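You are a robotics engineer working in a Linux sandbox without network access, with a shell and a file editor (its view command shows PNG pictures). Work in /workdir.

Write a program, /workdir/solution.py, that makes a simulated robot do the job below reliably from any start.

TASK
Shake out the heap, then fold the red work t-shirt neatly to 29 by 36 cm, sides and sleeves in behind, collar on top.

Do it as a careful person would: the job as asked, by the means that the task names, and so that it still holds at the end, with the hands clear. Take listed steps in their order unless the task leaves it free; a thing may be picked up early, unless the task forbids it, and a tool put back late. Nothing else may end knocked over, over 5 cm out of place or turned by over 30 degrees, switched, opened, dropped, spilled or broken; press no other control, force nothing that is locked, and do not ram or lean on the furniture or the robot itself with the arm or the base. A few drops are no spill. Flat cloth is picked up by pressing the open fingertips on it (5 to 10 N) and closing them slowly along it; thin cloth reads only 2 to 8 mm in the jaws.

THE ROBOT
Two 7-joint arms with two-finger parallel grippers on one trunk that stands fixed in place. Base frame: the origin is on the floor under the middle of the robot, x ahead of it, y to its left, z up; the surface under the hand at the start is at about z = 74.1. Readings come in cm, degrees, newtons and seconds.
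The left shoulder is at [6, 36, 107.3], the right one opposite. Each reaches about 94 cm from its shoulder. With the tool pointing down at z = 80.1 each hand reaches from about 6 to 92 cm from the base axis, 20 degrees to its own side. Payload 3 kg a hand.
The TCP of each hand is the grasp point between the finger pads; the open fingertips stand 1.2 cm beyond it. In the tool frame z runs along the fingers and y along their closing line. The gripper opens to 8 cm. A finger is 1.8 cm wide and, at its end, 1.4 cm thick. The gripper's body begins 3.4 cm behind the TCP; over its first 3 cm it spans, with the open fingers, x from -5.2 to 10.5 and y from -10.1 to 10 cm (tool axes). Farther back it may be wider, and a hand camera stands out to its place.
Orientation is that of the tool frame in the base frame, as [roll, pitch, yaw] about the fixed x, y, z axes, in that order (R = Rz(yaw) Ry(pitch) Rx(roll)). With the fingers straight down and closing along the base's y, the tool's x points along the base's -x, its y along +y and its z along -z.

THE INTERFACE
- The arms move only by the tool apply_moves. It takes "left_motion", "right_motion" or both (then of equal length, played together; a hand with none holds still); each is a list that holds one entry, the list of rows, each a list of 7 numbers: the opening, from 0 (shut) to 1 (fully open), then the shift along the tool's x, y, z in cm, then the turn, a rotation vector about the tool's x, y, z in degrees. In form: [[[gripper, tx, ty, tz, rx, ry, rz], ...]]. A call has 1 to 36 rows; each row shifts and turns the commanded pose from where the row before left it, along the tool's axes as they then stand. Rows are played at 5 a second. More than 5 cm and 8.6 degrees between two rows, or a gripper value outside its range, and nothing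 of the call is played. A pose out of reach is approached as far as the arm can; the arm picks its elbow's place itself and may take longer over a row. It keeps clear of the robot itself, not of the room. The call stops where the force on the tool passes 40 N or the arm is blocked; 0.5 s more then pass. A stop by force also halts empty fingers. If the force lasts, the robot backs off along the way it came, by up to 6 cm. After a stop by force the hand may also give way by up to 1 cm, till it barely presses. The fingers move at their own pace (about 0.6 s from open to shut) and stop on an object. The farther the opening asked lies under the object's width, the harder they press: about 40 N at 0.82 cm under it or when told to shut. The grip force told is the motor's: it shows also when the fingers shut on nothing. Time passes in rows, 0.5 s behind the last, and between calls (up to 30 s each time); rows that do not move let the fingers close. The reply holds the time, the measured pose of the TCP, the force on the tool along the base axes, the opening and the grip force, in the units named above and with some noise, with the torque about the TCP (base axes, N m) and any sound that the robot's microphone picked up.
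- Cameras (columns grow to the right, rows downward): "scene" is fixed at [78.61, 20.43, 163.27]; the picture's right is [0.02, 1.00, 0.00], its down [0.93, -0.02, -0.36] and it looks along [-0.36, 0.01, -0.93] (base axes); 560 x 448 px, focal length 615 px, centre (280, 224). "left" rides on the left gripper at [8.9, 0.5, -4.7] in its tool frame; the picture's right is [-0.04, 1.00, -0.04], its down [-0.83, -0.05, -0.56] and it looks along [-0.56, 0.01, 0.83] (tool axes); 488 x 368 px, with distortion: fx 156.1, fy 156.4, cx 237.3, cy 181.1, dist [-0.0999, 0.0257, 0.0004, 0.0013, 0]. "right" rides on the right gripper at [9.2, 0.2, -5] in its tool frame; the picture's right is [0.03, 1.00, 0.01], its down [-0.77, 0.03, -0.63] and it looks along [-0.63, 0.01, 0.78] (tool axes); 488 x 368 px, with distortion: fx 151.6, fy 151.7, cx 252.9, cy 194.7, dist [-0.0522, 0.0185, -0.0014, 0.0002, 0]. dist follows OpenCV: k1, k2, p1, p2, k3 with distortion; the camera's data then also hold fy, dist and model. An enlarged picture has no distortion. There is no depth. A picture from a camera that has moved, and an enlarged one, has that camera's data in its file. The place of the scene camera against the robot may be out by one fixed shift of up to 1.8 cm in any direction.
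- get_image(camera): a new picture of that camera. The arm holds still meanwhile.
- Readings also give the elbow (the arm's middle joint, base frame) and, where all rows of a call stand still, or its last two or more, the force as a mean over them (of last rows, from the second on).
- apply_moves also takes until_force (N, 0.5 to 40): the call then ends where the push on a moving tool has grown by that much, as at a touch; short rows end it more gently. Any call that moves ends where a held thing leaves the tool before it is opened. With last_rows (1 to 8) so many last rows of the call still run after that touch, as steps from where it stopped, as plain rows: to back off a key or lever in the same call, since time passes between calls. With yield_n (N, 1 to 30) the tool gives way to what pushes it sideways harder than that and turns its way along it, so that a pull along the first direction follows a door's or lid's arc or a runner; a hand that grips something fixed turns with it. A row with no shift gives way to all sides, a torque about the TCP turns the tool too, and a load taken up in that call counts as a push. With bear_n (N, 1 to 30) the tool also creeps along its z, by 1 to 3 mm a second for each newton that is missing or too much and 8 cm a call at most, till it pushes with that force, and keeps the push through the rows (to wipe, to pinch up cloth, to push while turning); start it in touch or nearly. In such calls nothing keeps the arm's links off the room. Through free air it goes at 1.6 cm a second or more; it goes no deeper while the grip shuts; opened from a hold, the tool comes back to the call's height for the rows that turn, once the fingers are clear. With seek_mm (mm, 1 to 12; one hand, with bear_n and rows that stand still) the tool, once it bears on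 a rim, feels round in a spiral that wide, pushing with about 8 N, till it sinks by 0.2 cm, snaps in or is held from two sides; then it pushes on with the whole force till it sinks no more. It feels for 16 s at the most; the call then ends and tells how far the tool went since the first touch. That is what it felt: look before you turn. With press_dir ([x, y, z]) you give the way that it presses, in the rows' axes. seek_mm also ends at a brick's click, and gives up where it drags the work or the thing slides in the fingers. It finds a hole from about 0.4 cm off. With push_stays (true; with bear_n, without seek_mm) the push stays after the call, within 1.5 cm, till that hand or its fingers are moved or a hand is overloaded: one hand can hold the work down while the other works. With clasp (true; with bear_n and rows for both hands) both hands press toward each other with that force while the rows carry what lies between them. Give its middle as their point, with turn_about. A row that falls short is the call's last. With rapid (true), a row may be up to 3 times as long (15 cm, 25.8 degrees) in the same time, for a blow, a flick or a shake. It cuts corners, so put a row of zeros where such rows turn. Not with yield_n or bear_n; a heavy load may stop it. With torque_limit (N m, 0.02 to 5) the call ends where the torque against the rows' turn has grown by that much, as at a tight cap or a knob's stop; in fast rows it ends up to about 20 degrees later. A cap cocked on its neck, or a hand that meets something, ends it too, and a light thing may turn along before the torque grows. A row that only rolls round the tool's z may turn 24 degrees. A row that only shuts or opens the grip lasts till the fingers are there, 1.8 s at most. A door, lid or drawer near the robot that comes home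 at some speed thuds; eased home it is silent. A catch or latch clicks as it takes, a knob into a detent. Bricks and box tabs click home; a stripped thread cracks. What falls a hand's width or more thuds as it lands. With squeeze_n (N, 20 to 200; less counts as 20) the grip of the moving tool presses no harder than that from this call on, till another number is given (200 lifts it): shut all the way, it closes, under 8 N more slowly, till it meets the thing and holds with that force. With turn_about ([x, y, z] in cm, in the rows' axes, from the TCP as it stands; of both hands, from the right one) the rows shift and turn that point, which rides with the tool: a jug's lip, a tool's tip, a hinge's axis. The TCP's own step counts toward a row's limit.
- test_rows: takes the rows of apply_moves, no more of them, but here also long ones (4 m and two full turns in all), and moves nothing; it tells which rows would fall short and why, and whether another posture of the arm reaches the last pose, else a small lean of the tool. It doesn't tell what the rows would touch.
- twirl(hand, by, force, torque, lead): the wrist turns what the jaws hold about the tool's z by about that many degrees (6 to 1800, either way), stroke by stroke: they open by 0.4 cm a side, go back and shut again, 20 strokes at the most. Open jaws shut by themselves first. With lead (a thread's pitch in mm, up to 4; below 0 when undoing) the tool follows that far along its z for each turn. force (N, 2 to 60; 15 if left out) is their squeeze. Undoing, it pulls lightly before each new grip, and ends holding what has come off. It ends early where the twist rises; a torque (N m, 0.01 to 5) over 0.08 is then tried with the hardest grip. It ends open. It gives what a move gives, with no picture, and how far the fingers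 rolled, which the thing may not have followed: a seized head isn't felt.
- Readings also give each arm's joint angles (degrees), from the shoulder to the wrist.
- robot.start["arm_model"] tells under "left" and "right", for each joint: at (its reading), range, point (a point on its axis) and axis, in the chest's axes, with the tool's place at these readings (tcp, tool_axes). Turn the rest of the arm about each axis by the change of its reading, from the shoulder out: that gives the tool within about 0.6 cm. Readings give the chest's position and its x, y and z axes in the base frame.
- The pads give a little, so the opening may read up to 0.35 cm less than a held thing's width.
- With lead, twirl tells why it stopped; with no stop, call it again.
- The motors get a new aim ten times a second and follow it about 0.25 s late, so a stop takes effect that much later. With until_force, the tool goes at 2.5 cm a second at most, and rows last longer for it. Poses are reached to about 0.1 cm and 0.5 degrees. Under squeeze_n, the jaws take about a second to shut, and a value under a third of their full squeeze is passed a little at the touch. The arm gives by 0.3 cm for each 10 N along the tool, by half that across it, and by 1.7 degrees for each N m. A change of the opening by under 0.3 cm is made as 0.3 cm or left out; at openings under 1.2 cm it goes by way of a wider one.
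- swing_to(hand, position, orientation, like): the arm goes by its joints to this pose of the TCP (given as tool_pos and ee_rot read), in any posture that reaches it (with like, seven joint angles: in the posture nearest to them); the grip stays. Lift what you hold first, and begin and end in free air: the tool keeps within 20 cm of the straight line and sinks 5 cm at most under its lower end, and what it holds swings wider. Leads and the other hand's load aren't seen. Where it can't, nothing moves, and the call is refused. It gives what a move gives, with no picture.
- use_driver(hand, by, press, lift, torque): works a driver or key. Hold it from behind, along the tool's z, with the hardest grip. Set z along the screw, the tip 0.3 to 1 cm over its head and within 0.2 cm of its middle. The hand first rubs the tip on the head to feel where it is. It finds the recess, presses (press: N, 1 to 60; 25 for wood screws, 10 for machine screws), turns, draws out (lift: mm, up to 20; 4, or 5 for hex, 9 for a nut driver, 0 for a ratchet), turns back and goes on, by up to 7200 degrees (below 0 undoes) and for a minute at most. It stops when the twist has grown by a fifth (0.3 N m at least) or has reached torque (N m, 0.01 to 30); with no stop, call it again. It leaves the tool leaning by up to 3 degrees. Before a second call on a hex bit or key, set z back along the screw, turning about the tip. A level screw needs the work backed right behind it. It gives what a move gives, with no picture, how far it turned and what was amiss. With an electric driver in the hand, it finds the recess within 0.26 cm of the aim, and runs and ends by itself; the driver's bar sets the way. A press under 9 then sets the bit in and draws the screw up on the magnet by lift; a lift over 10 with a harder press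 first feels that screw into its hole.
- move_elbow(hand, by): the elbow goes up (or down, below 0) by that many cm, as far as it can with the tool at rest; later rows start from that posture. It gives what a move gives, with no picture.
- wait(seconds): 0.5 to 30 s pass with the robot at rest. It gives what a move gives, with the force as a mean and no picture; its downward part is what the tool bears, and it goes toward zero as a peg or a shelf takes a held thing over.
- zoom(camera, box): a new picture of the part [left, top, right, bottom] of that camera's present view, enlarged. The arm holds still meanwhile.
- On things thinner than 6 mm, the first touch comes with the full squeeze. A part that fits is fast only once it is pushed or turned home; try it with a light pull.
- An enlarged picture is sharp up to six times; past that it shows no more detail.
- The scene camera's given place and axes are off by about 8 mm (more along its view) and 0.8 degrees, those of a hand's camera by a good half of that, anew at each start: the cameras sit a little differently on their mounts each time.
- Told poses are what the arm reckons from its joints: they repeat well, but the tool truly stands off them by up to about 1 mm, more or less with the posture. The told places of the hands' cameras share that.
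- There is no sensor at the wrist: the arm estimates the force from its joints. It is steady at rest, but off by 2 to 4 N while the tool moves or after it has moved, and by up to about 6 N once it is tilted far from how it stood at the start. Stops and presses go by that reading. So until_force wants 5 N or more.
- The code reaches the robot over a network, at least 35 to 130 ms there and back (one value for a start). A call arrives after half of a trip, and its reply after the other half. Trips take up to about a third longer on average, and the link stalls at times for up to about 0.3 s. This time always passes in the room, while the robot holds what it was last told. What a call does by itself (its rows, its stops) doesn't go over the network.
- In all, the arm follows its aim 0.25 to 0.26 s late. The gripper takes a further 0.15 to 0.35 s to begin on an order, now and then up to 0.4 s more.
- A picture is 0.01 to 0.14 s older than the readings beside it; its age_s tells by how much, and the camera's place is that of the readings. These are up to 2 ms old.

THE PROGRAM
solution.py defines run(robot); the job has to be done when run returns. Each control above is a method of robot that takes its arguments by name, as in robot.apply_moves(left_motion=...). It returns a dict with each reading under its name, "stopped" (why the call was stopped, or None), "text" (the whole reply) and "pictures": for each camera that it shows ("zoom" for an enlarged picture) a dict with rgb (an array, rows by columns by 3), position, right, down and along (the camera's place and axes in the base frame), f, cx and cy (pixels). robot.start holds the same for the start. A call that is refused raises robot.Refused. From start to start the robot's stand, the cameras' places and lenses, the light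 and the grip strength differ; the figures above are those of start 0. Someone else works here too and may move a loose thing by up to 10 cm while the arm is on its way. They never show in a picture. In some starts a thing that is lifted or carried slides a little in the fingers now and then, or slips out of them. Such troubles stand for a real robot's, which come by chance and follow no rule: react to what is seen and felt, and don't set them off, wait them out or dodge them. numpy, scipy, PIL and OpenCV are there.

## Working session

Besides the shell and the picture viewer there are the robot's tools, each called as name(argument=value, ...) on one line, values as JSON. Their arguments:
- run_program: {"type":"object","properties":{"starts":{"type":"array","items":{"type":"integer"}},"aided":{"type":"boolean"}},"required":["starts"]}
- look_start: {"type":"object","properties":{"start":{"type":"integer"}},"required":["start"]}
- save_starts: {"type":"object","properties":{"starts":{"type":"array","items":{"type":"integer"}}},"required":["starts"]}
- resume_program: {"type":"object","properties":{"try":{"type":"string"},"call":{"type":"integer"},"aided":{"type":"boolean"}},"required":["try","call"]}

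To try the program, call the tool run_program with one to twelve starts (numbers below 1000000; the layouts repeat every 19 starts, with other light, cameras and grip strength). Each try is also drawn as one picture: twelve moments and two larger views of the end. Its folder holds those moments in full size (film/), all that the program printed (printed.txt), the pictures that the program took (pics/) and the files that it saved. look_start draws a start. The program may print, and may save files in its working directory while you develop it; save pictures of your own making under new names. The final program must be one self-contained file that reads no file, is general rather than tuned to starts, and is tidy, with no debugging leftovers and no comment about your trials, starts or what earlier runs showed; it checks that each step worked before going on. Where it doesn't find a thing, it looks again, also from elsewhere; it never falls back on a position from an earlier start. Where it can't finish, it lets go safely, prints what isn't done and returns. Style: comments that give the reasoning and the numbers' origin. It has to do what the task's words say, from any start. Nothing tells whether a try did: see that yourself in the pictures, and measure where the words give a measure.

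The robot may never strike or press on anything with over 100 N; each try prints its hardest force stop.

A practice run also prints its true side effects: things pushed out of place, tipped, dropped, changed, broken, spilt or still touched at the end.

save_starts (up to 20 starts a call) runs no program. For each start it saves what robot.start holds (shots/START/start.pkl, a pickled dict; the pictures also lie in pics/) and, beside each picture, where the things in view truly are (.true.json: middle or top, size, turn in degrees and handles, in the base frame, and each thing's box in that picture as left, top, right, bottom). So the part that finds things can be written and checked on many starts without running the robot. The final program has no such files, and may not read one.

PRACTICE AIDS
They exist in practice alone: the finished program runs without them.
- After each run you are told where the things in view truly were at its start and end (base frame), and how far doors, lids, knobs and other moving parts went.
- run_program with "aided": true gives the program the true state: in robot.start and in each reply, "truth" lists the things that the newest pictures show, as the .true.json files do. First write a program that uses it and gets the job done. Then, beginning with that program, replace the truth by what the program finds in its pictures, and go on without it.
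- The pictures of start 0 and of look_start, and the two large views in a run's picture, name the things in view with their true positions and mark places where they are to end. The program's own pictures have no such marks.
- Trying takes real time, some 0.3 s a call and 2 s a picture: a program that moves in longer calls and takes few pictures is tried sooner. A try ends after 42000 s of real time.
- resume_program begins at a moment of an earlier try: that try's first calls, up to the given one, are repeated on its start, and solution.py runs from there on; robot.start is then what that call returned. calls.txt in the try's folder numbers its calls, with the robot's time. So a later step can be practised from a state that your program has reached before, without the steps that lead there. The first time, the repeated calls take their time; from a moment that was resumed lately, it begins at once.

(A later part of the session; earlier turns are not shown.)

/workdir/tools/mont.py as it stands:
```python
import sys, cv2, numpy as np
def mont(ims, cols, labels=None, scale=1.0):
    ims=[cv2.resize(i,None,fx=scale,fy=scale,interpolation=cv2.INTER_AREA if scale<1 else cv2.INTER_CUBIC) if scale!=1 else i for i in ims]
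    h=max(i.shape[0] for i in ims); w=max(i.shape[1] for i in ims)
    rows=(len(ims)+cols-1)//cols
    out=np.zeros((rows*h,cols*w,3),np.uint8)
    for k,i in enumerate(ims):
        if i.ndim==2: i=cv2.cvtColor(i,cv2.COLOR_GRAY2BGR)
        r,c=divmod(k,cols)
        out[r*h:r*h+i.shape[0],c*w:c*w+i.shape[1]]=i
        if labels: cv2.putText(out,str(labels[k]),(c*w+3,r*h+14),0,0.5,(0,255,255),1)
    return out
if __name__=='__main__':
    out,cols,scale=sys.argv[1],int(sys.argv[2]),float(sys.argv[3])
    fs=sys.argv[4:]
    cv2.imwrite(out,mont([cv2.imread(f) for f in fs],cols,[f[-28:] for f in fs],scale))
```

```bash
cd /workdir; ls runs/004_start0; cut -c1-210 runs/004_start0/log.txt | sed -n 1,200p | awk 'NR>8' | head -120; python3 tools/mont.py view/a.png 5 0.62 $(for s in 0 1 2 4 5 6; do ls runs/004_start$s/v*.jpg; done);  python3 tools/mont.py view/b.png 5 0.62 $(for s in 9 10 13 14 16 17; do ls runs/004_start$s/v*.jpg; done)
```

```text
calls.txt
film
film.png
log.txt
pics
printed.txt
solution.py
v01_c10.jpg
v01_c10.pkl
v02_c20.jpg
v02_c20.pkl
v03_c30.jpg
v03_c30.pkl
v04_c40.jpg
v04_c40.pkl
v05_c53.jpg
v05_c53.pkl
      l [16.0, 80.1, 22.0] F [0.6, -0.3, 1.0] gap 8.0 q [-24, 5, -3, 129, 0, 44, -32]
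      T {'c': [[32.6, 54.4, 0.2], [33.1, 44.4, 0.2], [13.9, 48.4, 0.1], [39.2, 51.8, 0.1]], 'neck': [26.9, 39.8, 0.2], 'open': 0.14, 'top': np.float64(12.4)}
[5] apply_moves prepare [4] {} t=14.8 real=11 
      l [16.1, 79.8, 3.6] F [-1.1, 0.0, 1.4] gap 8.0 q [-26, 28, 0, 129, 0, 21, -32]
[6] apply_moves prepare [17] {'until_force': 6} t=17.3 real=13 STOP stopped in row 10 (left hand): the force on the tool changed by as much as was asked; the commanded pose now lies on the row's line, as far al
      l [16.0, 80.0, 1.3] F [-1.1, 0.2, 1.4] gap 8.0 q [-26, 32, 0, 128, 0, 18, -32]
TOP [ 30.2 -18.1  74.2]
[7] apply_moves prepare [5] {} t=18.8 real=14 
      l [16.0, 80.1, 21.9] F [-0.2, -0.3, -0.6] gap 0.0 q [-26, 5, -1, 129, 0, 45, -32]
      T {'c': [[32.6, 54.4, 0.1], [33.1, 44.4, 0.1], [13.9, 48.4, -0.0], [39.2, 51.8, -0.0]], 'neck': [26.9, 39.8, 0.1], 'open': 0.14, 'top': np.float64(12.3)}
empty gap 0.0
[8] apply_moves prepare [1] {} t=20.2 real=15 
      l [16.0, 80.0, 22.0] F [-0.9, -0.2, -0.2] gap 8.0 q [-26, 5, -1, 129, 0, 45, -32]
[9] swing_to look/swing [] {'hand': 'left'} t=24.3 real=18 
      l [31.0, 47.9, 64.0] F [0.0, -0.5, -0.1] gap 8.0 q [-8, 0, 17, 80, -1, 78, -175]
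[10] zoom look/top_view [] {'camera': 'left', 'box': [15, 29, 385, 260]} t=24.3 real=19 
  VIEW v01_c10 area 490 pale 4.4
[11] swing_to pinch/swing [] {'hand': 'left'} t=28.0 real=22 
      l [8.4, 48.6, 28.2] F [0.3, -0.9, 0.9] gap 8.0 q [-30, -35, 39, 152, 25, 58, -55]
[12] apply_moves pinch [7] {} t=29.9 real=36 
      l [16.5, 47.7, 2.1] F [-0.6, 0.1, 1.7] gap 6.0 q [-24, 28, 27, 140, -43, 18, -2]
[13] apply_moves pinch [7] {'bear_n': 7} t=37.7 real=253 
      l [16.5, 47.7, 1.5] F [-1.6, 0.2, 7.2] gap 0.73 q [-23, 29, 26, 140, -45, 17, -2]
      T {'c': [[32.6, 54.4, 0.1], [33.1, 44.4, 0.1], [14.2, 49.3, 0.2], [39.2, 51.8, -0.0]], 'neck': [26.9, 39.8, 0.1], 'open': 0.14, 'top': np.float64(12.3)}
[14] apply_moves hang_and_lay [11] {'rapid': True} t=41.1 real=340 
      l [18.9, 20.7, 98.0] F [0.3, -2.0, -0.9] gap 0.71 q [-45, -13, 66, 63, 29, 38, -13]
      T {'c': [[30.8, 30.5, 33.6], [24.4, 18.7, 55.1], [19.5, 20.2, 95.1], [26.8, 15.8, 37.1]], 'neck': [17.3, 26.3, 68.7], 'open': 0.08, 'top': np.float64(100.6)}
[15] apply_moves hang_and_lay [8] {'rapid': True} t=45.1 real=427 
      l [19.3, 21.1, 97.9] F [-1.4, -3.4, -1.4] gap 0.7 q [-45, -13, 66, 63, 30, 37, -13]
      T {'c': [[22.9, 27.7, 32.3], [21.8, 15.2, 55.2], [19.9, 20.5, 95.1], [25.3, 13.3, 36.6]], 'neck': [16.7, 25.3, 68.5], 'open': 0.07, 'top': np.float64(100.6)}
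[16] zoom hang_and_lay/hanging [] {'camera': 'right', 'box': [171, 15, 321, 313]} t=45.1 real=429 
      T {'c': [[23.0, 27.9, 32.3], [21.8, 15.2, 55.2], [19.9, 20.5, 95.1], [25.2, 13.4, 36.6]], 'neck': [16.8, 25.3, 68.5], 'open': 0.07, 'top': np.float64(100.6)}
  HANG top [19.  20.8 98. ] low [22.5 20.7 32.8] L 65.2
[17] apply_moves hang_and_lay [18] {'rapid': True} t=50.1 real=541 
      l [16.6, 83.9, 5.0] F [-1.7, -0.6, -0.9] gap 0.7 q [-42, 29, 11, 124, -12, 26, -27]
      T {'c': [[20.0, 39.8, 0.1], [20.7, 41.9, 5.2], [13.9, 83.7, 3.7], [25.3, 24.0, 0.2]], 'neck': [8.9, 55.0, 0.3], 'open': 0.31, 'top': np.float64(7.0)}
[18] apply_moves hang_and_lay [6] {'rapid': True} t=52.6 real=574 
      l [16.0, 92.0, 23.0] F [0.6, 0.0, 1.2] gap 8.0 q [-49, 15, 13, 113, -4, 51, -39]
      T {'c': [[20.0, 39.8, 0.1], [20.7, 41.9, 5.1], [13.6, 84.7, 0.8], [25.3, 24.0, 0.2]], 'neck': [8.9, 55.0, 0.2], 'open': 0.32, 'top': np.float64(6.2)}
[19] swing_to look/swing [] {'hand': 'left'} t=57.3 real=577 
      l [31.0, 48.1, 64.0] F [-0.6, -0.5, 1.0] gap 8.0 q [-5, -1, 14, 80, -1, 78, -175]
[20] zoom look/top_view [] {'camera': 'left', 'box': [17, 31, 385, 260]} t=57.3 real=578 
  VIEW v02_c20 area 1064 pale 24.2
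[21] swing_to pinch/swing [] {'hand': 'left'} t=61.0 real=580 
      l [20.1, 28.9, 28.2] F [-0.3, 0.5, 1.7] gap 8.0 q [6, 1, 23, 123, -1, 54, -55]
[22] apply_moves pinch [7] {} t=63.1 real=589 
      l [27.4, 25.4, 2.0] F [-0.7, -0.5, 1.0] gap 6.0 q [15, 42, 14, 108, -19, 31, -43]
      T {'c': [[20.0, 39.8, 0.1], [20.7, 41.8, 5.1], [13.6, 84.7, 0.8], [25.6, 24.2, -0.0]], 'neck': [8.9, 55.0, 0.2], 'open': 0.32, 'top': np.float64(6.2)}
[23] apply_moves pinch [7] {'bear_n': 7} t=67.2 real=668 
      l [27.4, 25.4, 1.4] F [-1.7, -0.4, 6.7] gap 0.36 q [15, 42, 14, 108, -19, 31, -43]
      T {'c': [[20.0, 39.8, 0.1], [20.8, 41.8, 5.1], [13.6, 84.7, 0.8], [27.4, 24.4, -0.0]], 'neck': [9.0, 54.9, 0.3], 'open': 0.3, 'top': np.float64(6.1)}
[24] apply_moves hang_and_lay [11] {'rapid': True} t=70.8 real=730 
      l [19.5, 20.9, 97.7] F [-0.9, -1.4, 0.1] gap 0.35 q [10, -4, 25, 64, 4, 34, -2]
      T {'c': [[19.6, 23.2, 44.1], [27.2, 15.6, 20.1], [17.8, 10.2, 28.0], [20.7, 20.0, 98.5]], 'neck': [29.0, 12.7, 61.5], 'open': 0.08, 'top': np.float64(100.4)}
[25] apply_moves hang_and_lay [8] {'rapid': True} t=74.3 real=773 
      l [19.0, 20.9, 98.0] F [-0.9, -2.5, -1.1] gap 0.35 q [8, -4, 26, 64, 5, 34, -2]
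      T {'c': [[20.5, 24.6, 44.1], [26.1, 15.3, 20.2], [14.5, 15.0, 27.8], [20.3, 20.0, 98.8]], 'neck': [26.6, 12.0, 61.5], 'open': 0.09, 'top': np.float64(100.7)}
[26] zoom hang_and_lay/hanging [] {'camera': 'right', 'box': [172, 15, 322, 313]} t=74.3 real=775 
      T {'c': [[20.4, 24.7, 44.1], [25.9, 15.3, 20.2], [14.4, 15.1, 27.8], [20.3, 20.0, 98.8]], 'neck': [26.5, 11.9, 61.5], 'open': 0.09, 'top': np.float64(100.7)}
  HANG top [19.  20.8 98. ] low [27.1 19.9 19.5] L 78.5
[27] apply_moves hang_and_lay [19] {'rapid': True} t=79.5 real=859 
      l [16.4, 97.2, 5.1] F [-2.0, -0.5, -0.7] gap 0.36 q [-15, 43, -26, 104, 29, 39, -63]
      T {'c': [[17.1, 52.4, 1.9], [19.9, 25.3, 0.1], [9.4, 34.8, 2.3], [17.5, 97.1, 3.5]], 'neck': [17.8, 62.5, 3.3], 'open': 0.35, 'top': np.float64(6.0)}
[28] apply_moves hang_and_lay [6] {'rapid': True} t=82.0 real=884 
      l [16.0, 105.3, 22.9] F [-0.5, -0.7, 2.4] gap 8.0 q [-20, 35, -31, 87, 20, 62, -61]
      T {'c': [[17.1, 52.4, 1.9], [19.9, 25.3, 0.1], [9.4, 34.8, 2.3], [18.0, 97.4, 1.2]], 'neck': [17.8, 62.2, 3.1], 'open': 0.36, 'top': np.float64(6.0)}
[29] swing_to look/swing [] {'hand': 'left'} t=86.1 real=886 
      l [31.0, 48.0, 64.0] F [-0.6, -0.8, 0.4] gap 8.0 q [5, -1, 3, 80, -1, 78, -175]
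[30] zoom look/top_view [] {'camera': 'left', 'box': [14, 30, 383, 261]} t=86.1 real=887 
  VIEW v03_c30 area 1203 pale 6.2
[31] swing_to pinch/swing [] {'hand': 'left'} t=89.9 real=889 
      l [13.0, 32.3, 28.2] F [0.2, 0.0, 1.4] gap 8.0 q [26, -11, 3, 139, 1, 52, -59]
[32] apply_moves pinch [7] {} t=92.0 real=897 
      l [20.2, 29.1, 2.0] F [-1.0, 1.0, 0.3] gap 6.0 q [29, 31, 0, 126, -1, 21, -58]
      T {'c': [[17.1, 52.4, 1.9], [19.9, 25.3, 0.3], [9.4, 34.7, 2.2], [18.0, 97.4, 1.2]], 'neck': [17.8, 62.2, 3.1], 'open': 0.36, 'top': np.float64(6.0)}
[33] apply_moves pinch [7] {'bear_n': 7} t=95.7 real=955 
      l [20.2, 29.0, 1.5] F [0.2, 0.1, 7.7] gap 0.35 q [29, 32, 0, 126, -1, 20, -58]
      T {'c': [[17.1, 52.4, 1.9], [20.4, 26.3, 1.5], [9.4, 34.6, 2.1], [18.0, 97.4, 1.2]], 'neck': [17.8, 62.2, 3.2], 'open': 0.34, 'top': np.float64(6.0)}
[34] apply_moves hang_and_lay [11] {'rapid': True} t=98.5 real=1000 
      l [19.2, 21.1, 97.9] F [-0.9, -2.0, -0.4] gap 0.34 q [28, -3, 8, 65, 2, 33, -1]
      T {'c': [[25.8, 18.6, 60.2], [19.0, 20.7, 100.5], [22.1, 14.1, 43.7], [14.4, 28.4, 21.0]], 'neck': [25.1, 24.0, 29.6], 'open': 0.09, 'top': np.float64(100.5)}
[35] apply_moves hang_and_lay [8] {'rapid': True} t=102.1 real=1042 
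      l [19.2, 20.7, 97.8] F [0.2, -2.5, -0.6] gap 0.34 q [25, -3, 11, 64, 1, 34, 0]
      T {'c': [[24.2, 17.1, 59.7], [19.0, 20.4, 100.4], [20.6, 13.6, 43.6], [17.8, 27.8, 20.6]], 'neck': [20.8, 24.2, 29.3], 'open': 0.08, 'top': np.float64(100.5)}
[36] zoom hang_and_lay/hanging [] {'camera': 'right', 'box': [171, 15, 321, 313]} t=102.1 real=1043 
      T {'c': [[24.2, 17.0, 59.6], [19.0, 20.4, 100.4], [20.5, 13.6, 43.5], [18.0, 28.0, 20.6]], 'neck': [20.9, 24.1, 29.2], 'open': 0.08, 'top': np.float64(100.5)}
  HANG top [19.  20.8 98. ] low [18.9 20.8 22. ] L 76.0
[37] apply_moves hang_and_lay [19] {'rapid': True} t=107.3 real=1126 
      l [15.8, 94.8, 5.2] F [-0.1, 0.0, 0.5] gap 0.34 q [-2, 45, -38, 108, 41, 41, -70]
      T {'c': [[30.7, 63.5, 0.1], [18.5, 94.5, 5.4], [11.8, 42.5, 3.5], [17.1, 36.0, 1.2]], 'neck': [10.5, 30.3, 0.6], 'open': 0.4, 'top': np.float64(5.6)}
[38] apply_moves hang_and_lay [6] {'rapid': True} t=109.8 real=1156 
      l [15.9, 102.7, 22.9] F [-0.7, -1.0, 1.4] gap 8.0 q [-5, 37, -47, 92, 30, 63, -66]
      T {'c': [[30.7, 63.5, 0.1], [17.0, 98.4, 0.9], [11.9, 42.5, 3.5], [17.1, 36.0, 1.2]], 'neck': [10.5, 30.3, 0.6], 'open': 0.41, 'top': np.float64(4.2)}
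[39] swing_to look/swing [] {'hand': 'left'} t=113.1 real=1157 
      l [31.1, 48.0, 64.0] F [-1.1, -0.9, 0.4] gap 8.0 q [13, 0, -4, 80, -1, 78, -176]
[40] zoom look/top_view [] {'camera': 'left', 'box': [14, 29, 383, 261]} t=113.1 real=1158 
  VIEW v04_c40 area 1432 pale 0.0
[41] swing_to pinch/swing [] {'hand': 'left'} t=118.9 real=1162 
      l [9.5, 91.3, 28.2] F [-0.4, -0.4, 1.0] gap 8.0 q [-30, 3, -10, 121, 0, 54, 38]
[42] swing_to pinch/swing [] {'hand': 'right'} t=122.6 real=1164 
      r [-2.9, 20.6, 28.2] F [0.5, -0.9, 0.2] gap 8.0 q [54, -13, 4, 140, 1, 52, -8]
[43] apply_moves pinch [7, 7] {} t=124.5 real=1171 
      l [14.9, 96.9, 2.1] F [-0.3, -0.8, 0.9] gap 6.0 q [-33, 41, -7, 107, 9, 31, 32]
      r [0.5, 28.0, 2.2] F [0.2, -1.7, 1.7] gap 6.0 q [56, 31, 2, 128, -3, 20, -4]
      T {'c': [[30.7, 63.5, 0.1], [17.0, 98.4, 0.9], [11.9, 42.5, 3.5], [17.1, 36.0, 1.2]], 'neck': [10.6, 30.2, 0.5], 'open': 0.41, 'top': np.float64(4.2)}
[44] apply_moves pinch [7, 7] {'bear_n': 7} t=132.7 real=1318 
      l [14.8, 97.0, 1.2] F [-3.4, -0.8, 5.9] gap 0.34 q [-33, 42, -7, 106, 9, 30, 32]
      r [0.6, 28.1, 1.6] F [-0.6, -0.6, 7.1] gap 0.66 q [56, 31, 2, 128, -3, 19, -4]
      T {'c': [[30.7, 63.5, 0.1], [15.0, 98.7, 1.0], [11.5, 42.4, 3.5], [16.5, 35.6, 1.1]], 'neck': [8.7, 29.7, 0.5], 'open': 0.39, 'top': np.float64(4.2)}
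D 70.63936794460399
[45] apply_moves  [10, 10] {'rapid': True} t=135.3 real=1365 
      l [25.1, 89.8, 69.9] F [-0.8, -4.2, -0.5] gap 0.32 q [-35, 9, -1, 64, 26, 75, -71]
      r [25.3, 19.4, 69.6] F [1.0, 0.3, -1.5] gap 0.65 q [45, 1, -3, 74, -28, 76, 17]
      T {'c': [[29.1, 67.6, 32.7], [26.3, 88.9, 70.5], [33.9, 50.0, 37.7], [29.0, 23.9, 54.7]], 'neck': [30.0, 21.8, 62.9], 'open': 0.19, 'top': np.float64(72.0)}
[46] apply_moves  [8, 8] {'rapid': True} t=138.5 real=1413 
      l [25.0, 90.2, 69.8] F [-1.4, -2.8, 2.0] gap 0.32 q [-34, 10, -4, 63, 27, 76, -71]
      r [25.0, 19.5, 69.9] F [1.0, 1.1, -0.9] gap 0.65 q [41, 1, 1, 73, -29, 77, 17]
      T {'c': [[27.8, 67.6, 32.7], [26.3, 89.2, 70.5], [32.0, 50.2, 37.6], [28.4, 24.3, 54.9]], 'neck': [29.6, 22.0, 63.1], 'open': 0.16, 'top': np.float64(72.0)}
[47] get_image  [] {'camera': 'left'} t=138.5 real=1415 
     TEXT ['taken']
```

View /workdir/view/a.png

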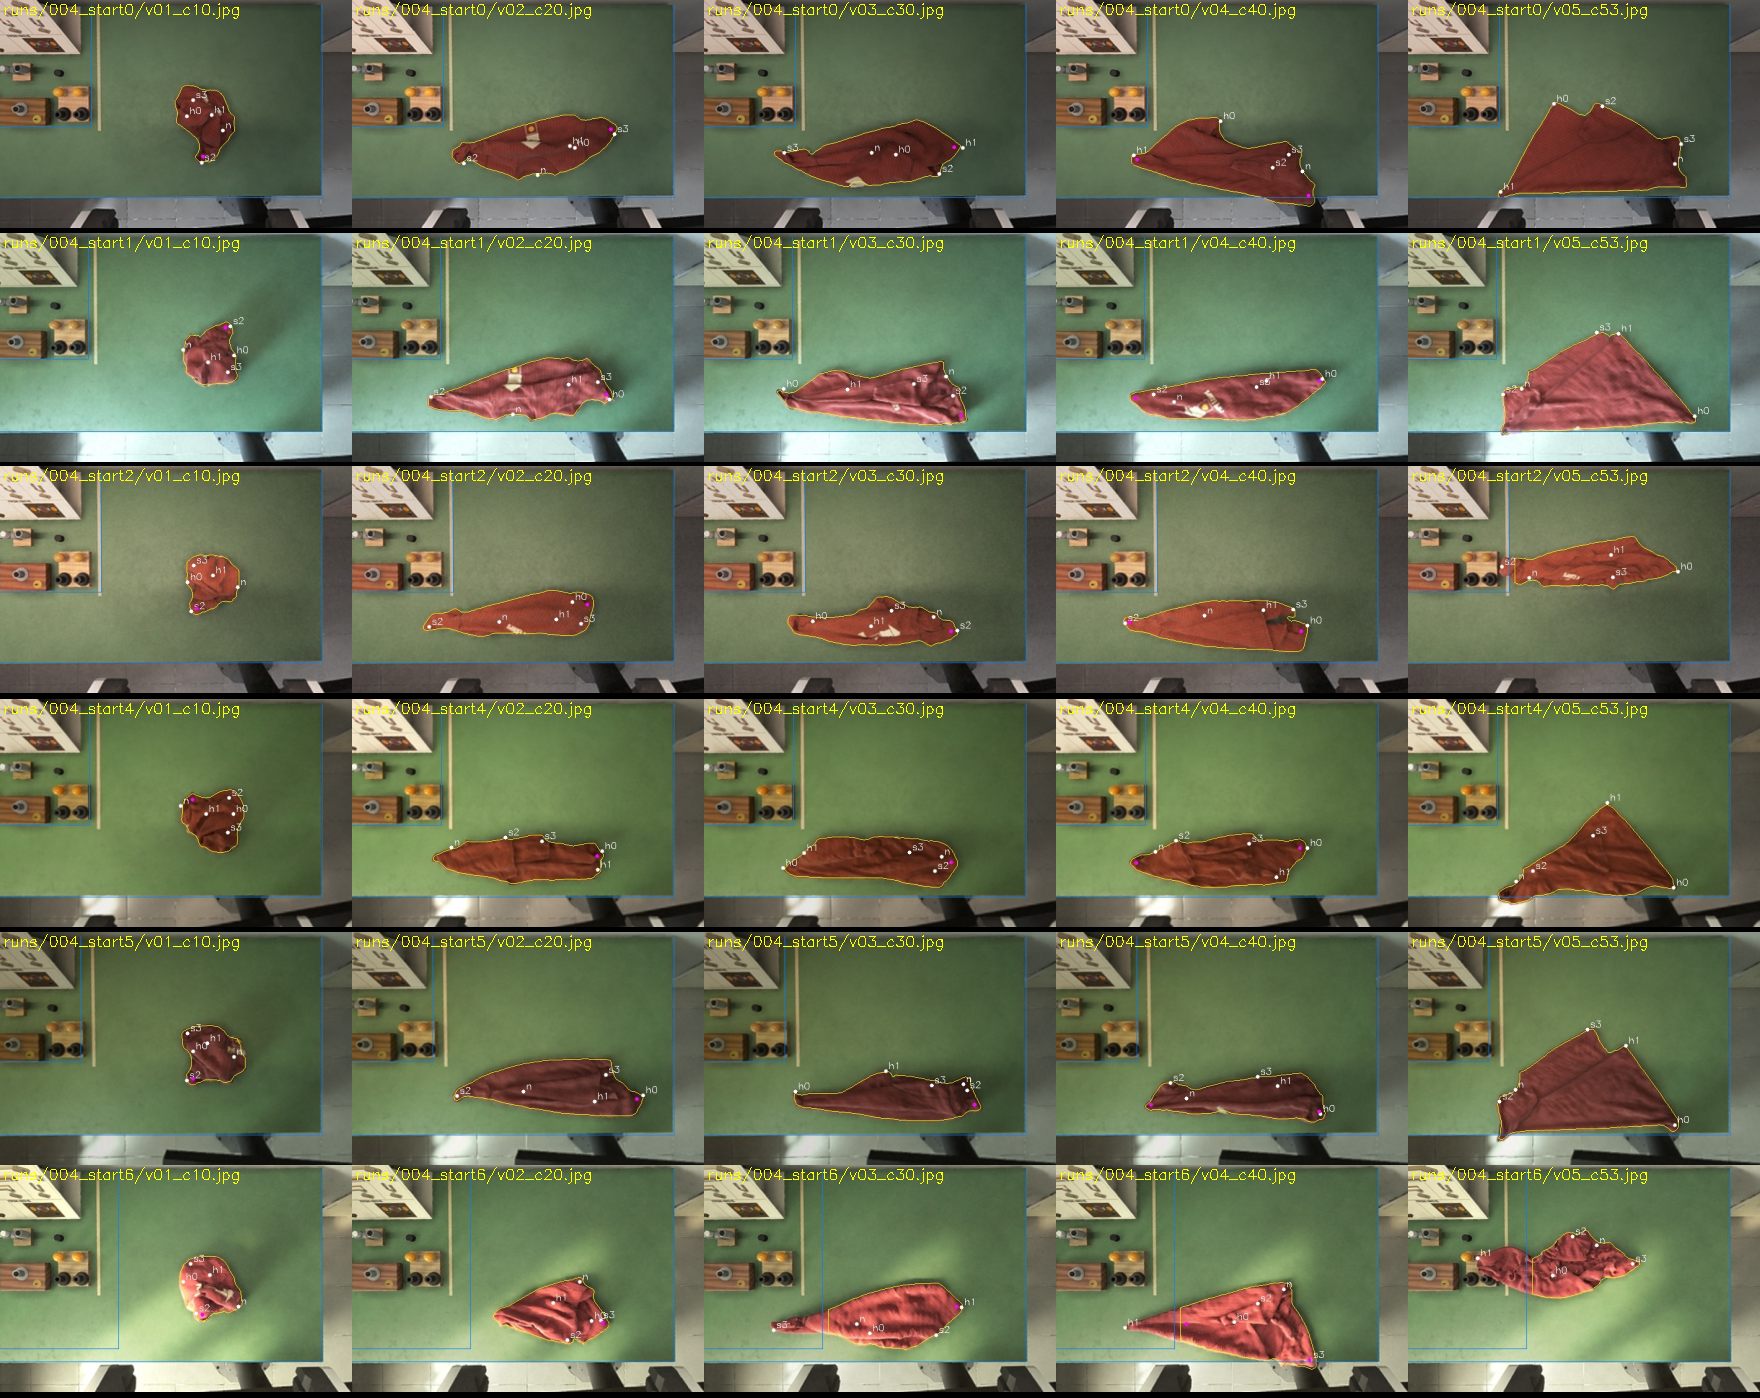

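View /workdir/view/b.png

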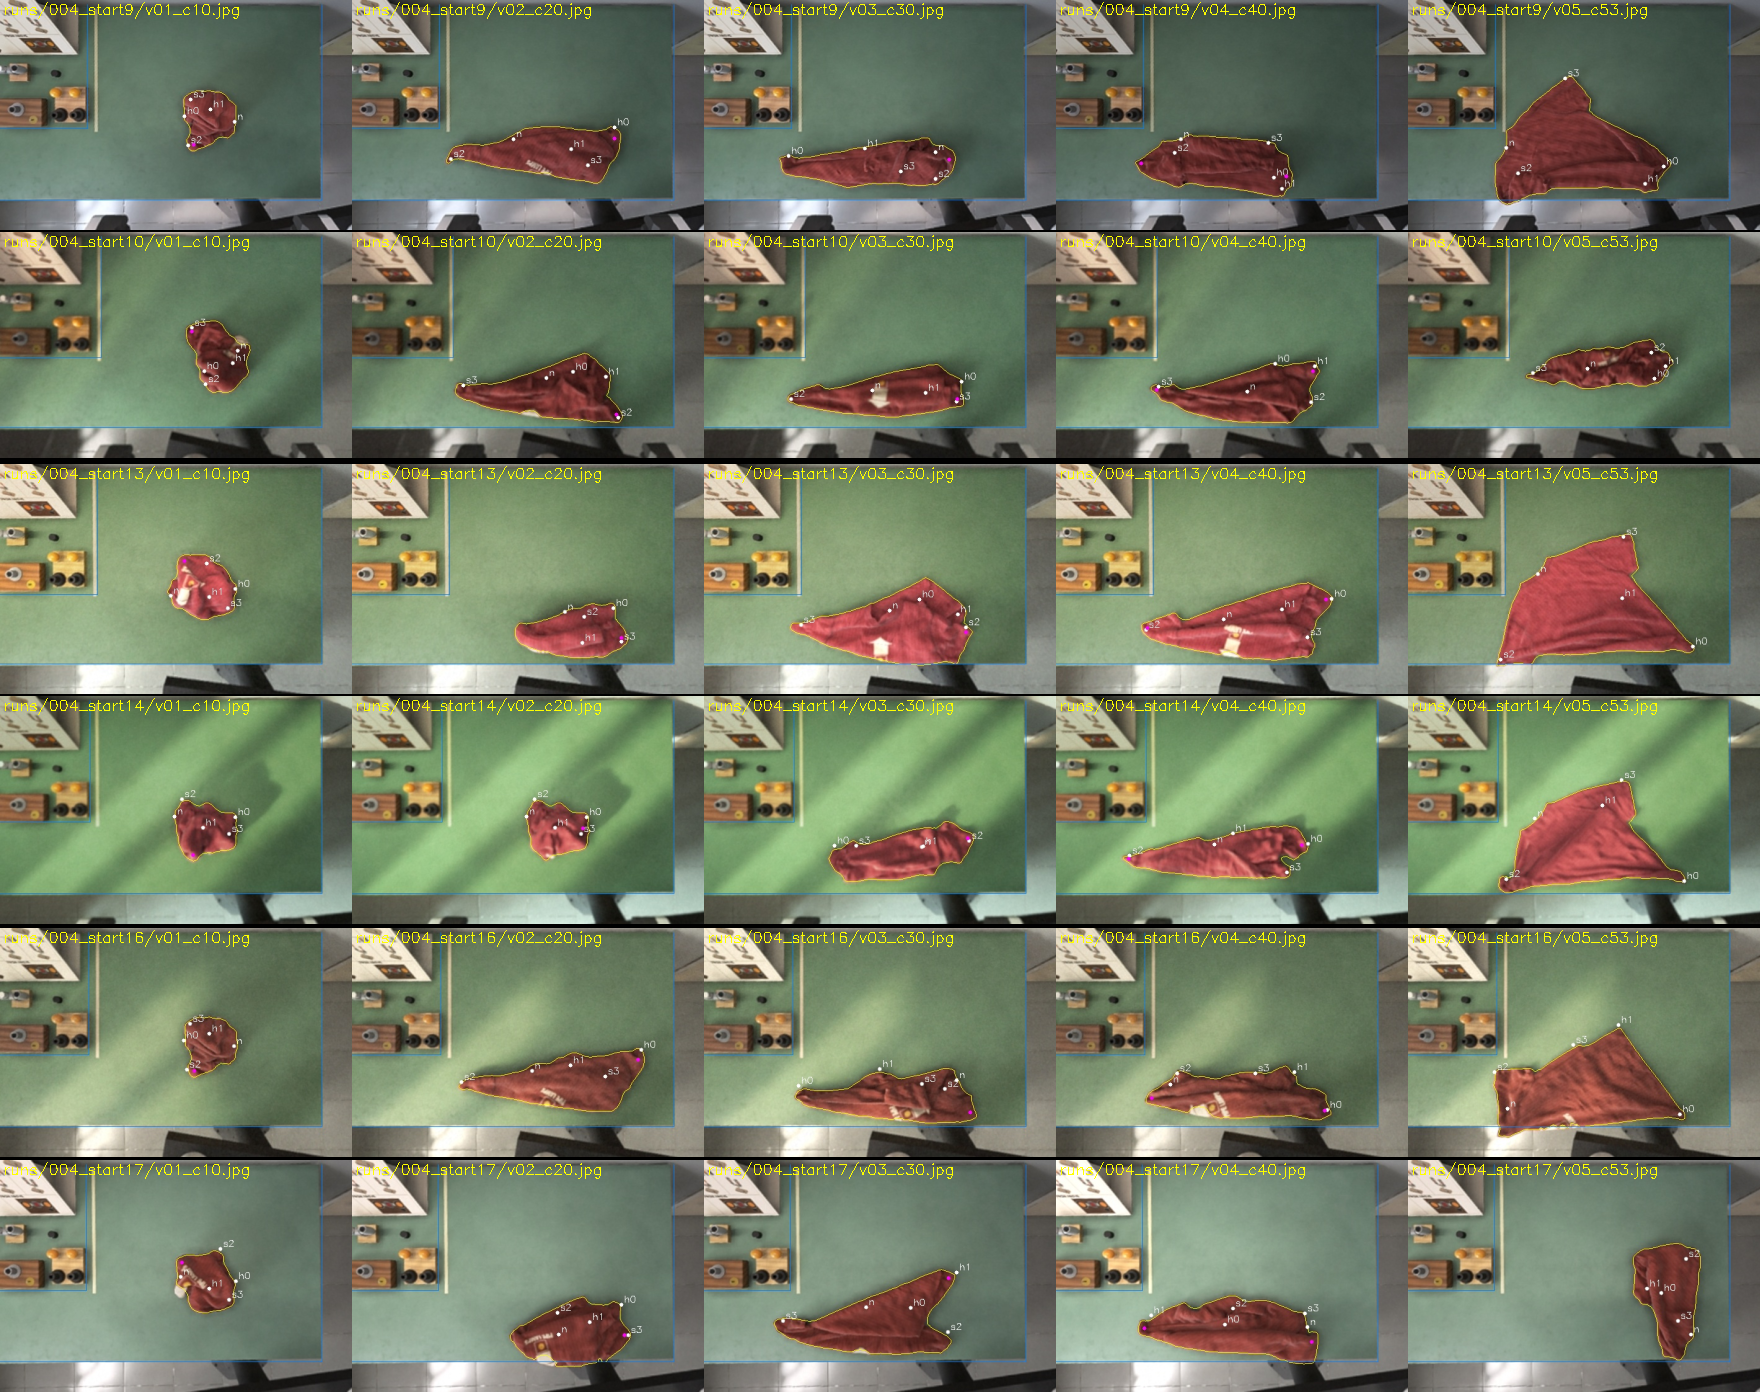

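```bash
cd /workdir && grep -H "STOP\|TEXT\|REFUSED" runs/004_*/log.txt | grep -v "until_force\|taken" | sed 's/runs.004_//; s/.log.txt//' | cut -c1-330; for s in 2 6 10 17; do echo == $s; awk '/^\[44\]/,/^\[51\]/' runs/004_start$s/log.txt | grep -v "  T {\|taken\|get_image" | cut -c1-75; done; grep -H HANG runs/004_*/log.txt | awk '{printf "%s %s; ", substr($1,15,2), $NF}'; python3 tools/mont.py view/a.png 3 1 $(for s in 0 1 4 5 9 13 14 16; do ls runs/004_start$s/pics/*zoom.png | tail -1; done) runs/004_start13/pics/048_left.png
```

```text
start1:[33] apply_moves pinch [7] {'bear_n': 7} t=94.7 real=942 STOP stopped in row 6 (left hand): the force on the tool passed its limit at 41 N (the readings are from after the stop); the commanded pose is now the measured one
start1:     TEXT ['stops so far: 1, the hardest at 41 N']
start1:     TEXT ['stops so far: 1, the hardest at 41 N']
start1:     TEXT ['stops so far: 1, the hardest at 41 N']
start1:     TEXT ['stops so far: 1, the hardest at 41 N']
start1:     TEXT ['stops so far: 1, the hardest at 41 N']
start1:     TEXT ['stops so far: 1, the hardest at 41 N']
start1:     TEXT ['stops so far: 1, the hardest at 41 N']
start1:     TEXT ['stops so far: 1, the hardest at 41 N']
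start1:     TEXT ['stops so far: 1, the hardest at 41 N']
start1:     TEXT ['stops so far: 1, the hardest at 41 N']
start1:     TEXT ['stops so far: 1, the hardest at 41 N']
start1:     TEXT ['stops so far: 1, the hardest at 41 N']
start1:     TEXT ['stops so far: 1, the hardest at 41 N']
start1:     TEXT ['stops so far: 1, the hardest at 41 N']
start1:     TEXT ['stops so far: 1, the hardest at 41 N']
start1:     TEXT ['stops so far: 1, the hardest at 41 N']
start10:     TEXT ['right hand out of reach, approached as far as the arm can: row 10 (row 10: the arm is stretched; short by 4.1 cm and 5.0 degrees)']
start10:     TEXT ['right hand out of reach, approached as far as the arm can: row 3 (row 3: the arm is stretched; short by 3.1 cm and 0.0 degrees)']
start10:     TEXT ['right hand out of reach, approached as far as the arm can: row 1 (row 1: the arm is stretched; short by 4.7 cm and 1.0 degrees)']
start10:     TEXT ['right hand out of reach, approached as far as the arm can: row 4 (row 4: the arm is stretched; short by 5.5 cm and 0.0 degrees)']
start14:[13] apply_moves pinch [7] {'bear_n': 7} t=34.7 real=127 STOP stopped in row 7 (left hand): the force on the tool passed its limit at 41 N (the readings are from after the stop); the commanded pose is now the measured one
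start14:     TEXT ['stops so far: 1, the hardest at 41 N']
start14:     TEXT ['stops so far: 1, the hardest at 41 N']
start14:     TEXT ['stops so far: 1, the hardest at 41 N']
start14:     TEXT ['stops so far: 1, the hardest at 41 N']
start14:     TEXT ['stops so far: 1, the hardest at 41 N']
start14:     TEXT ['stops so far: 1, the hardest at 41 N']
start14:     TEXT ['stops so far: 1, the hardest at 41 N']
start14:     TEXT ['stops so far: 1, the hardest at 41 N']
start14:     TEXT ['stops so far: 1, the hardest at 41 N']
start14:     TEXT ['stops so far: 1, the hardest at 41 N']
start14:     TEXT ['stops so far: 1, the hardest at 41 N']
start14:     TEXT ['stops so far: 1, the hardest at 41 N']
start14:     TEXT ['stops so far: 1, the hardest at 41 N']
start14:     TEXT ['stops so far: 1, the hardest at 41 N']
start14:     TEXT ['stops so far: 1, the hardest at 41 N']
start14:     TEXT ['stops so far: 1, the hardest at 41 N']
start14:     TEXT ['stops so far: 1, the hardest at 41 N']
start14:     TEXT ['stops so far: 1, the hardest at 41 N']
start14:     TEXT ['stops so far: 1, the hardest at 41 N']
start14:     TEXT ['stops so far: 1, the hardest at 41 N']
start14:     TEXT ['stops so far: 1, the hardest at 41 N']
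start14:     TEXT ['stops so far: 1, the hardest at 41 N']
start14:     TEXT ['stops so far: 1, the hardest at 41 N']
start14:     TEXT ['stops so far: 1, the hardest at 41 N']
start14:     TEXT ['stops so far: 1, the hardest at 41 N']
start14:     TEXT ['stops so far: 1, the hardest at 41 N']
start14:     TEXT ['stops so far: 1, the hardest at 41 N']
start14:     TEXT ['stops so far: 1, the hardest at 41 N']
start14:     TEXT ['stops so far: 1, the hardest at 41 N']
start14:     TEXT ['stops so far: 1, the hardest at 41 N']
start14:     TEXT ['stops so far: 1, the hardest at 41 N']
start14:     TEXT ['stops so far: 1, the hardest at 41 N']
start16:[33] apply_moves pinch [7] {'bear_n': 7} t=100.0 real=984 STOP stopped in row 5 (left hand): the force on the tool passed its limit at 40 N (the readings are from after the stop); the commanded pose is now the measured one
start16:     TEXT ['stops so far: 1, the hardest at 40 N']
start16:     TEXT ['stops so far: 1, the hardest at 40 N']
start16:     TEXT ['stops so far: 1, the hardest at 40 N']
start16:     TEXT ['stops so far: 1, the hardest at 40 N']
start16:     TEXT ['stops so far: 1, the hardest at 40 N']
start16:     TEXT ['stops so far: 1, the hardest at 40 N']
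start16:     TEXT ['stops so far: 1, the hardest at 40 N']
start16:     TEXT ['stops so far: 1, the hardest at 40 N']
start16:     TEXT ['stops so far: 1, the hardest at 40 N']
start16:     TEXT ['stops so far: 1, the hardest at 40 N']
start16:     TEXT ['stops so far: 1, the hardest at 40 N']
start16:     TEXT ['stops so far: 1, the hardest at 40 N']
start16:     TEXT ['stops so far: 1, the hardest at 40 N']
start16:     TEXT ['stops so far: 1, the hardest at 40 N']
start16:     TEXT ['stops so far: 1, the hardest at 40 N']
start16:     TEXT ['stops so far: 1, the hardest at 40 N']
start17:[44] apply_moves pinch [7, 7] {'bear_n': 7} t=124.1 real=1177 STOP stopped in row 6 (left hand): the force on the tool passed its limit at 40 N (the readings are from after the stop); the commanded pose is now the measured one
start17:     TEXT ['stops so far: 1, the hardest at 40 N']
start17:     TEXT ['stops so far: 1, the hardest at 40 N']
start17:     TEXT ['stops so far: 1, the hardest at 40 N']
start17:     TEXT ['stops so far: 1, the hardest at 40 N']
start17:     TEXT ['stops so far: 1, the hardest at 40 N']
start17:     TEXT ['stops so far: 1, the hardest at 40 N']
start17:     TEXT ['stops so far: 1, the hardest at 40 N']
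start2:     TEXT ['left hand out of reach, approached as far as the arm can: row 3 (row 3: the arm is stretched; short by 1.3 cm and 0.0 degrees)']
start2:     TEXT ['left hand out of reach, approached as far as the arm can: row 4 (row 4: the arm is stretched; short by 4.8 cm and 0.0 degrees)']
start6:[13] apply_moves pinch [7] {'bear_n': 7} t=35.5 real=155 STOP stopped in row 6 (left hand): the held thing left the tool; the commanded pose is now the measured one
start6:     TEXT ['right hand out of reach, approached as far as the arm can: row 11 (row 11: the arm is stretched; short by 3.1 cm and 2.0 degrees)']
start6:     TEXT ['right hand out of reach, approached as far as the arm can: row 3 (row 3: the arm is stretched; short by 3.3 cm and 0.0 degrees)']
start6:     TEXT ['right hand out of reach, approached as far as the arm can: row 2 (row 2: the arm is stretched; short by 3.5 cm and 1.0 degrees)']
start6:     TEXT ['right hand out of reach, approached as far as the arm can: row 4 (row 4: the arm is stretched; short by 5.6 cm and 0.0 degrees)']
== 2
[44] apply_moves pinch [7, 7] {'bear_n': 7} t=133.5 real=1371 
      l [16.2, 100.0, 1.2] F [-3.1, -1.1, 6.4] gap 0.57 q [-35, 52, -2, 88,
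      r [12.6, 31.1, 1.4] F [0.5, -0.6, 6.8] gap 0.53 q [39, 42, 8, 108, -1
D 69.25130374011003
[45] apply_moves  [10, 10] {'rapid': True} t=136.4 real=1430 
      l [25.0, 89.9, 69.7] F [0.1, -1.2, 2.6] gap 0.61 q [-42, 20, 15, 49, 
      r [24.8, 21.0, 69.7] F [-1.2, -0.1, 1.9] gap 0.57 q [37, 3, 4, 72, -3
[46] apply_moves  [8, 8] {'rapid': True} t=140.4 real=1498 
      l [25.0, 90.1, 70.0] F [-1.4, -0.8, 0.5] gap 0.61 q [-44, 21, 17, 49,
      r [25.0, 20.8, 70.0] F [1.3, 0.0, 1.6] gap 0.57 q [35, 3, 7, 71, -31,
[49] apply_moves  [15, 15] {'rapid': True} t=142.0 real=1528 
     TEXT ['left hand out of reach, approached as far as the arm can: row 3
      l [39.0, 90.0, 59.3] F [-4.2, -0.2, 0.4] gap 0.61 q [-30, 45, 17, 27,
      r [40.1, 20.8, 58.6] F [1.8, -1.5, 1.0] gap 0.57 q [33, 16, -3, 73, -
[50] apply_moves  [6, 6] {'rapid': True} t=143.8 real=1559 
     TEXT ['left hand out of reach, approached as far as the arm can: row 4
      l [37.6, 89.9, 61.2] F [-1.5, 0.3, 2.0] gap 8.02 q [-31, 44, 17, 26, 
      r [38.0, 20.7, 65.4] F [1.2, -1.9, 2.3] gap 8.02 q [34, 17, -2, 61, -
[51] swing_to swing [] {'hand': 'right'} t=148.0 real=1569 
== 6
[44] apply_moves pinch [7, 7] {'bear_n': 7} t=137.1 real=1336 
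      l [15.3, 77.3, 2.0] F [-0.2, 0.4, 6.9] gap 0.7 q [-30, 28, 5, 137, -1
      r [0.8, 27.4, 1.4] F [0.4, 2.3, 6.0] gap 0.52 q [53, 30, 3, 134, -6, 
D 52.017809730815024
[45] apply_moves  [11, 11] {'rapid': True} t=140.4 real=1407 
     TEXT ['right hand out of reach, approached as far as the arm can: row 
      l [25.1, 90.1, 69.6] F [-0.2, -3.3, -1.3] gap 0.68 q [-26, 2, -9, 76,
      r [24.2, 37.7, 66.7] F [2.4, 2.3, -0.2] gap 0.52 q [55, 36, -3, 27, -
[46] apply_moves  [8, 8] {'rapid': True} t=144.4 real=1493 
     TEXT ['right hand out of reach, approached as far as the arm can: row 
      l [25.0, 90.1, 70.0] F [-0.5, -1.5, -0.8] gap 0.68 q [-25, 2, -10, 75
      r [25.0, 38.0, 66.6] F [3.8, 1.4, 0.5] gap 0.52 q [56, 37, -6, 25, -2
[49] apply_moves  [15, 15] {'rapid': True} t=146.2 real=1532 
     TEXT ['right hand out of reach, approached as far as the arm can: row 
      l [35.0, 90.0, 62.5] F [-0.8, -1.8, -0.3] gap 0.68 q [-22, 12, -7, 75
      r [31.9, 37.9, 62.4] F [3.0, 1.4, -1.1] gap 0.52 q [55, 41, -18, 28, 
[50] apply_moves  [6, 6] {'rapid': True} t=148.1 real=1565 
     TEXT ['right hand out of reach, approached as far as the arm can: row 
      l [32.9, 90.0, 69.2] F [0.5, 0.3, -0.9] gap 7.98 q [-24, 14, -8, 62, 
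      r [30.7, 37.7, 63.6] F [2.3, 0.5, -0.6] gap 8.01 q [56, 40, -20, 28, 
[51] swing_to swing [] {'hand': 'right'} t=152.4 real=1573 
== 10
[44] apply_moves pinch [7, 7] {'bear_n': 7} t=137.9 real=1407 
      l [15.1, 89.1, 1.2] F [-0.5, -2.9, 7.0] gap 0.62 q [-73, 30, 8, 134, 
      r [22.6, 26.4, 1.5] F [0.7, -1.9, 7.1] gap 0.78 q [50, 56, 1, 80, -2,
D 63.30863627063258
[45] apply_moves  [10, 10] {'rapid': True} t=141.1 real=1474 
     TEXT ['right hand out of reach, approached as far as the arm can: row 
      l [25.0, 89.9, 69.7] F [0.0, -0.8, -3.9] gap 0.49 q [-71, -7, 6, 85, 
      r [25.2, 26.9, 65.5] F [0.7, -0.4, 2.1] gap 0.73 q [61, 38, -13, 25, 
[46] apply_moves  [8, 8] {'rapid': True} t=144.6 real=1544 
     TEXT ['right hand out of reach, approached as far as the arm can: row 
      l [25.0, 90.0, 70.0] F [-2.0, -0.2, -1.6] gap 0.49 q [-67, -6, 2, 84,
      r [24.9, 26.7, 66.9] F [1.6, -1.0, 3.7] gap 0.73 q [64, 37, -19, 27, 
[49] apply_moves  [15, 15] {'rapid': True} t=146.4 real=1577 
     TEXT ['right hand out of reach, approached as far as the arm can: row 
      l [29.9, 90.1, 66.4] F [-1.0, -1.7, -1.8] gap 0.49 q [-65, -4, 5, 87,
      r [26.0, 26.6, 66.2] F [1.4, -0.6, 1.8] gap 0.73 q [65, 37, -24, 29, 
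[50] apply_moves  [6, 6] {'rapid': True} t=148.2 real=1610 
     TEXT ['right hand out of reach, approached as far as the arm can: row 
      l [27.9, 90.0, 73.0] F [-0.2, 1.1, -1.7] gap 7.99 q [-66, -1, 3, 73, 
      r [24.7, 26.5, 67.5] F [1.2, -0.7, 3.3] gap 7.99 q [67, 37, -27, 27, 
[51] swing_to swing [] {'hand': 'right'} t=152.2 real=1620 
== 17
[44] apply_moves pinch [7, 7] {'bear_n': 7} t=124.1 real=1177 STOP stopped 
     TEXT ['stops so far: 1, the hardest at 40 N']
      l [13.3, 93.9, 1.2] F [-8.5, -2.0, 9.8] gap 1.66 q [-39, 34, 1, 123, 
      r [8.0, 26.7, 1.7] F [0.4, -0.3, 2.1] gap 1.17 q [52, 27, 0, 135, -1,
D 67.52814305724651
[45] apply_moves  [11, 11] {'rapid': True} t=126.9 real=1224 
     TEXT ['stops so far: 1, the hardest at 40 N']
      l [25.0, 89.8, 70.0] F [1.5, 2.3, 0.5] gap 0.0 q [-31, 1, -2, 74, 26,
      r [25.0, 22.3, 70.0] F [1.8, -0.5, -2.7] gap 0.69 q [41, -6, 3, 82, -
[46] apply_moves  [8, 8] {'rapid': True} t=129.8 real=1269 
     TEXT ['stops so far: 1, the hardest at 40 N']
      l [25.0, 90.1, 69.9] F [0.0, 2.2, 0.1] gap 0.0 q [-29, 1, -4, 74, 26,
      r [24.9, 22.6, 70.0] F [0.6, 0.4, -1.9] gap 0.69 q [42, -6, 3, 82, -3
[49] apply_moves  [15, 15] {'rapid': True} t=134.2 real=1350 
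     TEXT ['stops so far: 1, the hardest at 40 N']
      l [6.3, 89.9, 4.0] F [0.1, 0.2, 0.4] gap 0.0 q [-27, 22, -10, 139, 12
      r [6.1, 22.4, 3.9] F [0.0, 0.5, 2.2] gap 0.46 q [41, 20, 9, 145, -13,
[50] apply_moves  [6, 6] {'rapid': True} t=136.8 real=1373 
     TEXT ['stops so far: 1, the hardest at 40 N']
      l [2.1, 89.8, 23.9] F [-0.4, -0.4, -1.6] gap 8.0 q [-25, -9, -18, 143
      r [2.3, 22.4, 23.9] F [-0.7, -0.6, -1.3] gap 7.98 q [38, -13, 18, 146
[51] swing_to swing [] {'hand': 'right'} t=142.1 real=1376 
0/ 65.2; 0/ 78.5; 0/ 76.0; 1/ 75.2; 1/ 76.8; 1/ 78.8; 10 70.5; 10 78.0; 10 73.2; 13 45.2; 13 74.8; 13 76.2; 14 91.8; 14 53.8; 14 77.2; 16 68.8; 16 75.0; 16 78.8; 17 43.8; 17 78.0; 17 74.8; 2/ 73.5; 2/ 67.5; 2/ 75.5; 4/ 71.5; 4/ 71.2; 4/ 74.8; 5/ 70.8; 5/ 75.0; 5/ 77.0; 6/ 47.2; 6/ 80.8; 6/ 79.8; 9/ 65.0; 9/ 71.2; 9/ 69.8; [ WARN:0@0.048] global loadsave.cpp:275 findDecoder imread_('runs/004_start13/pics/048_left.png'): can't open/read file: check file path/integrity
Traceback (most recent call last):
  File "/workdir/tools/mont.py", line 16, in <module>
    cv2.imwrite(out,mont([cv2.imread(f) for f in fs],cols,[f[-28:] for f in fs],scale))
                    ~~~~^^^^^^^^^^^^^^^^^^^^^^^^^^^^^^^^^^^^^^^^^^^^^^^^^^^^^^^^^^^^^^
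  File "/workdir/tools/mont.py", line 4, in mont
    h=max(i.shape[0] for i in ims); w=max(i.shape[1] for i in ims)
  File "/workdir/tools/mont.py", line 4, in <genexpr>
    h=max(i.shape[0] for i in ims); w=max(i.shape[1] for i in ims)
          ^^^^^^^
AttributeError: 'NoneType' object has no attribute 'shape'
```

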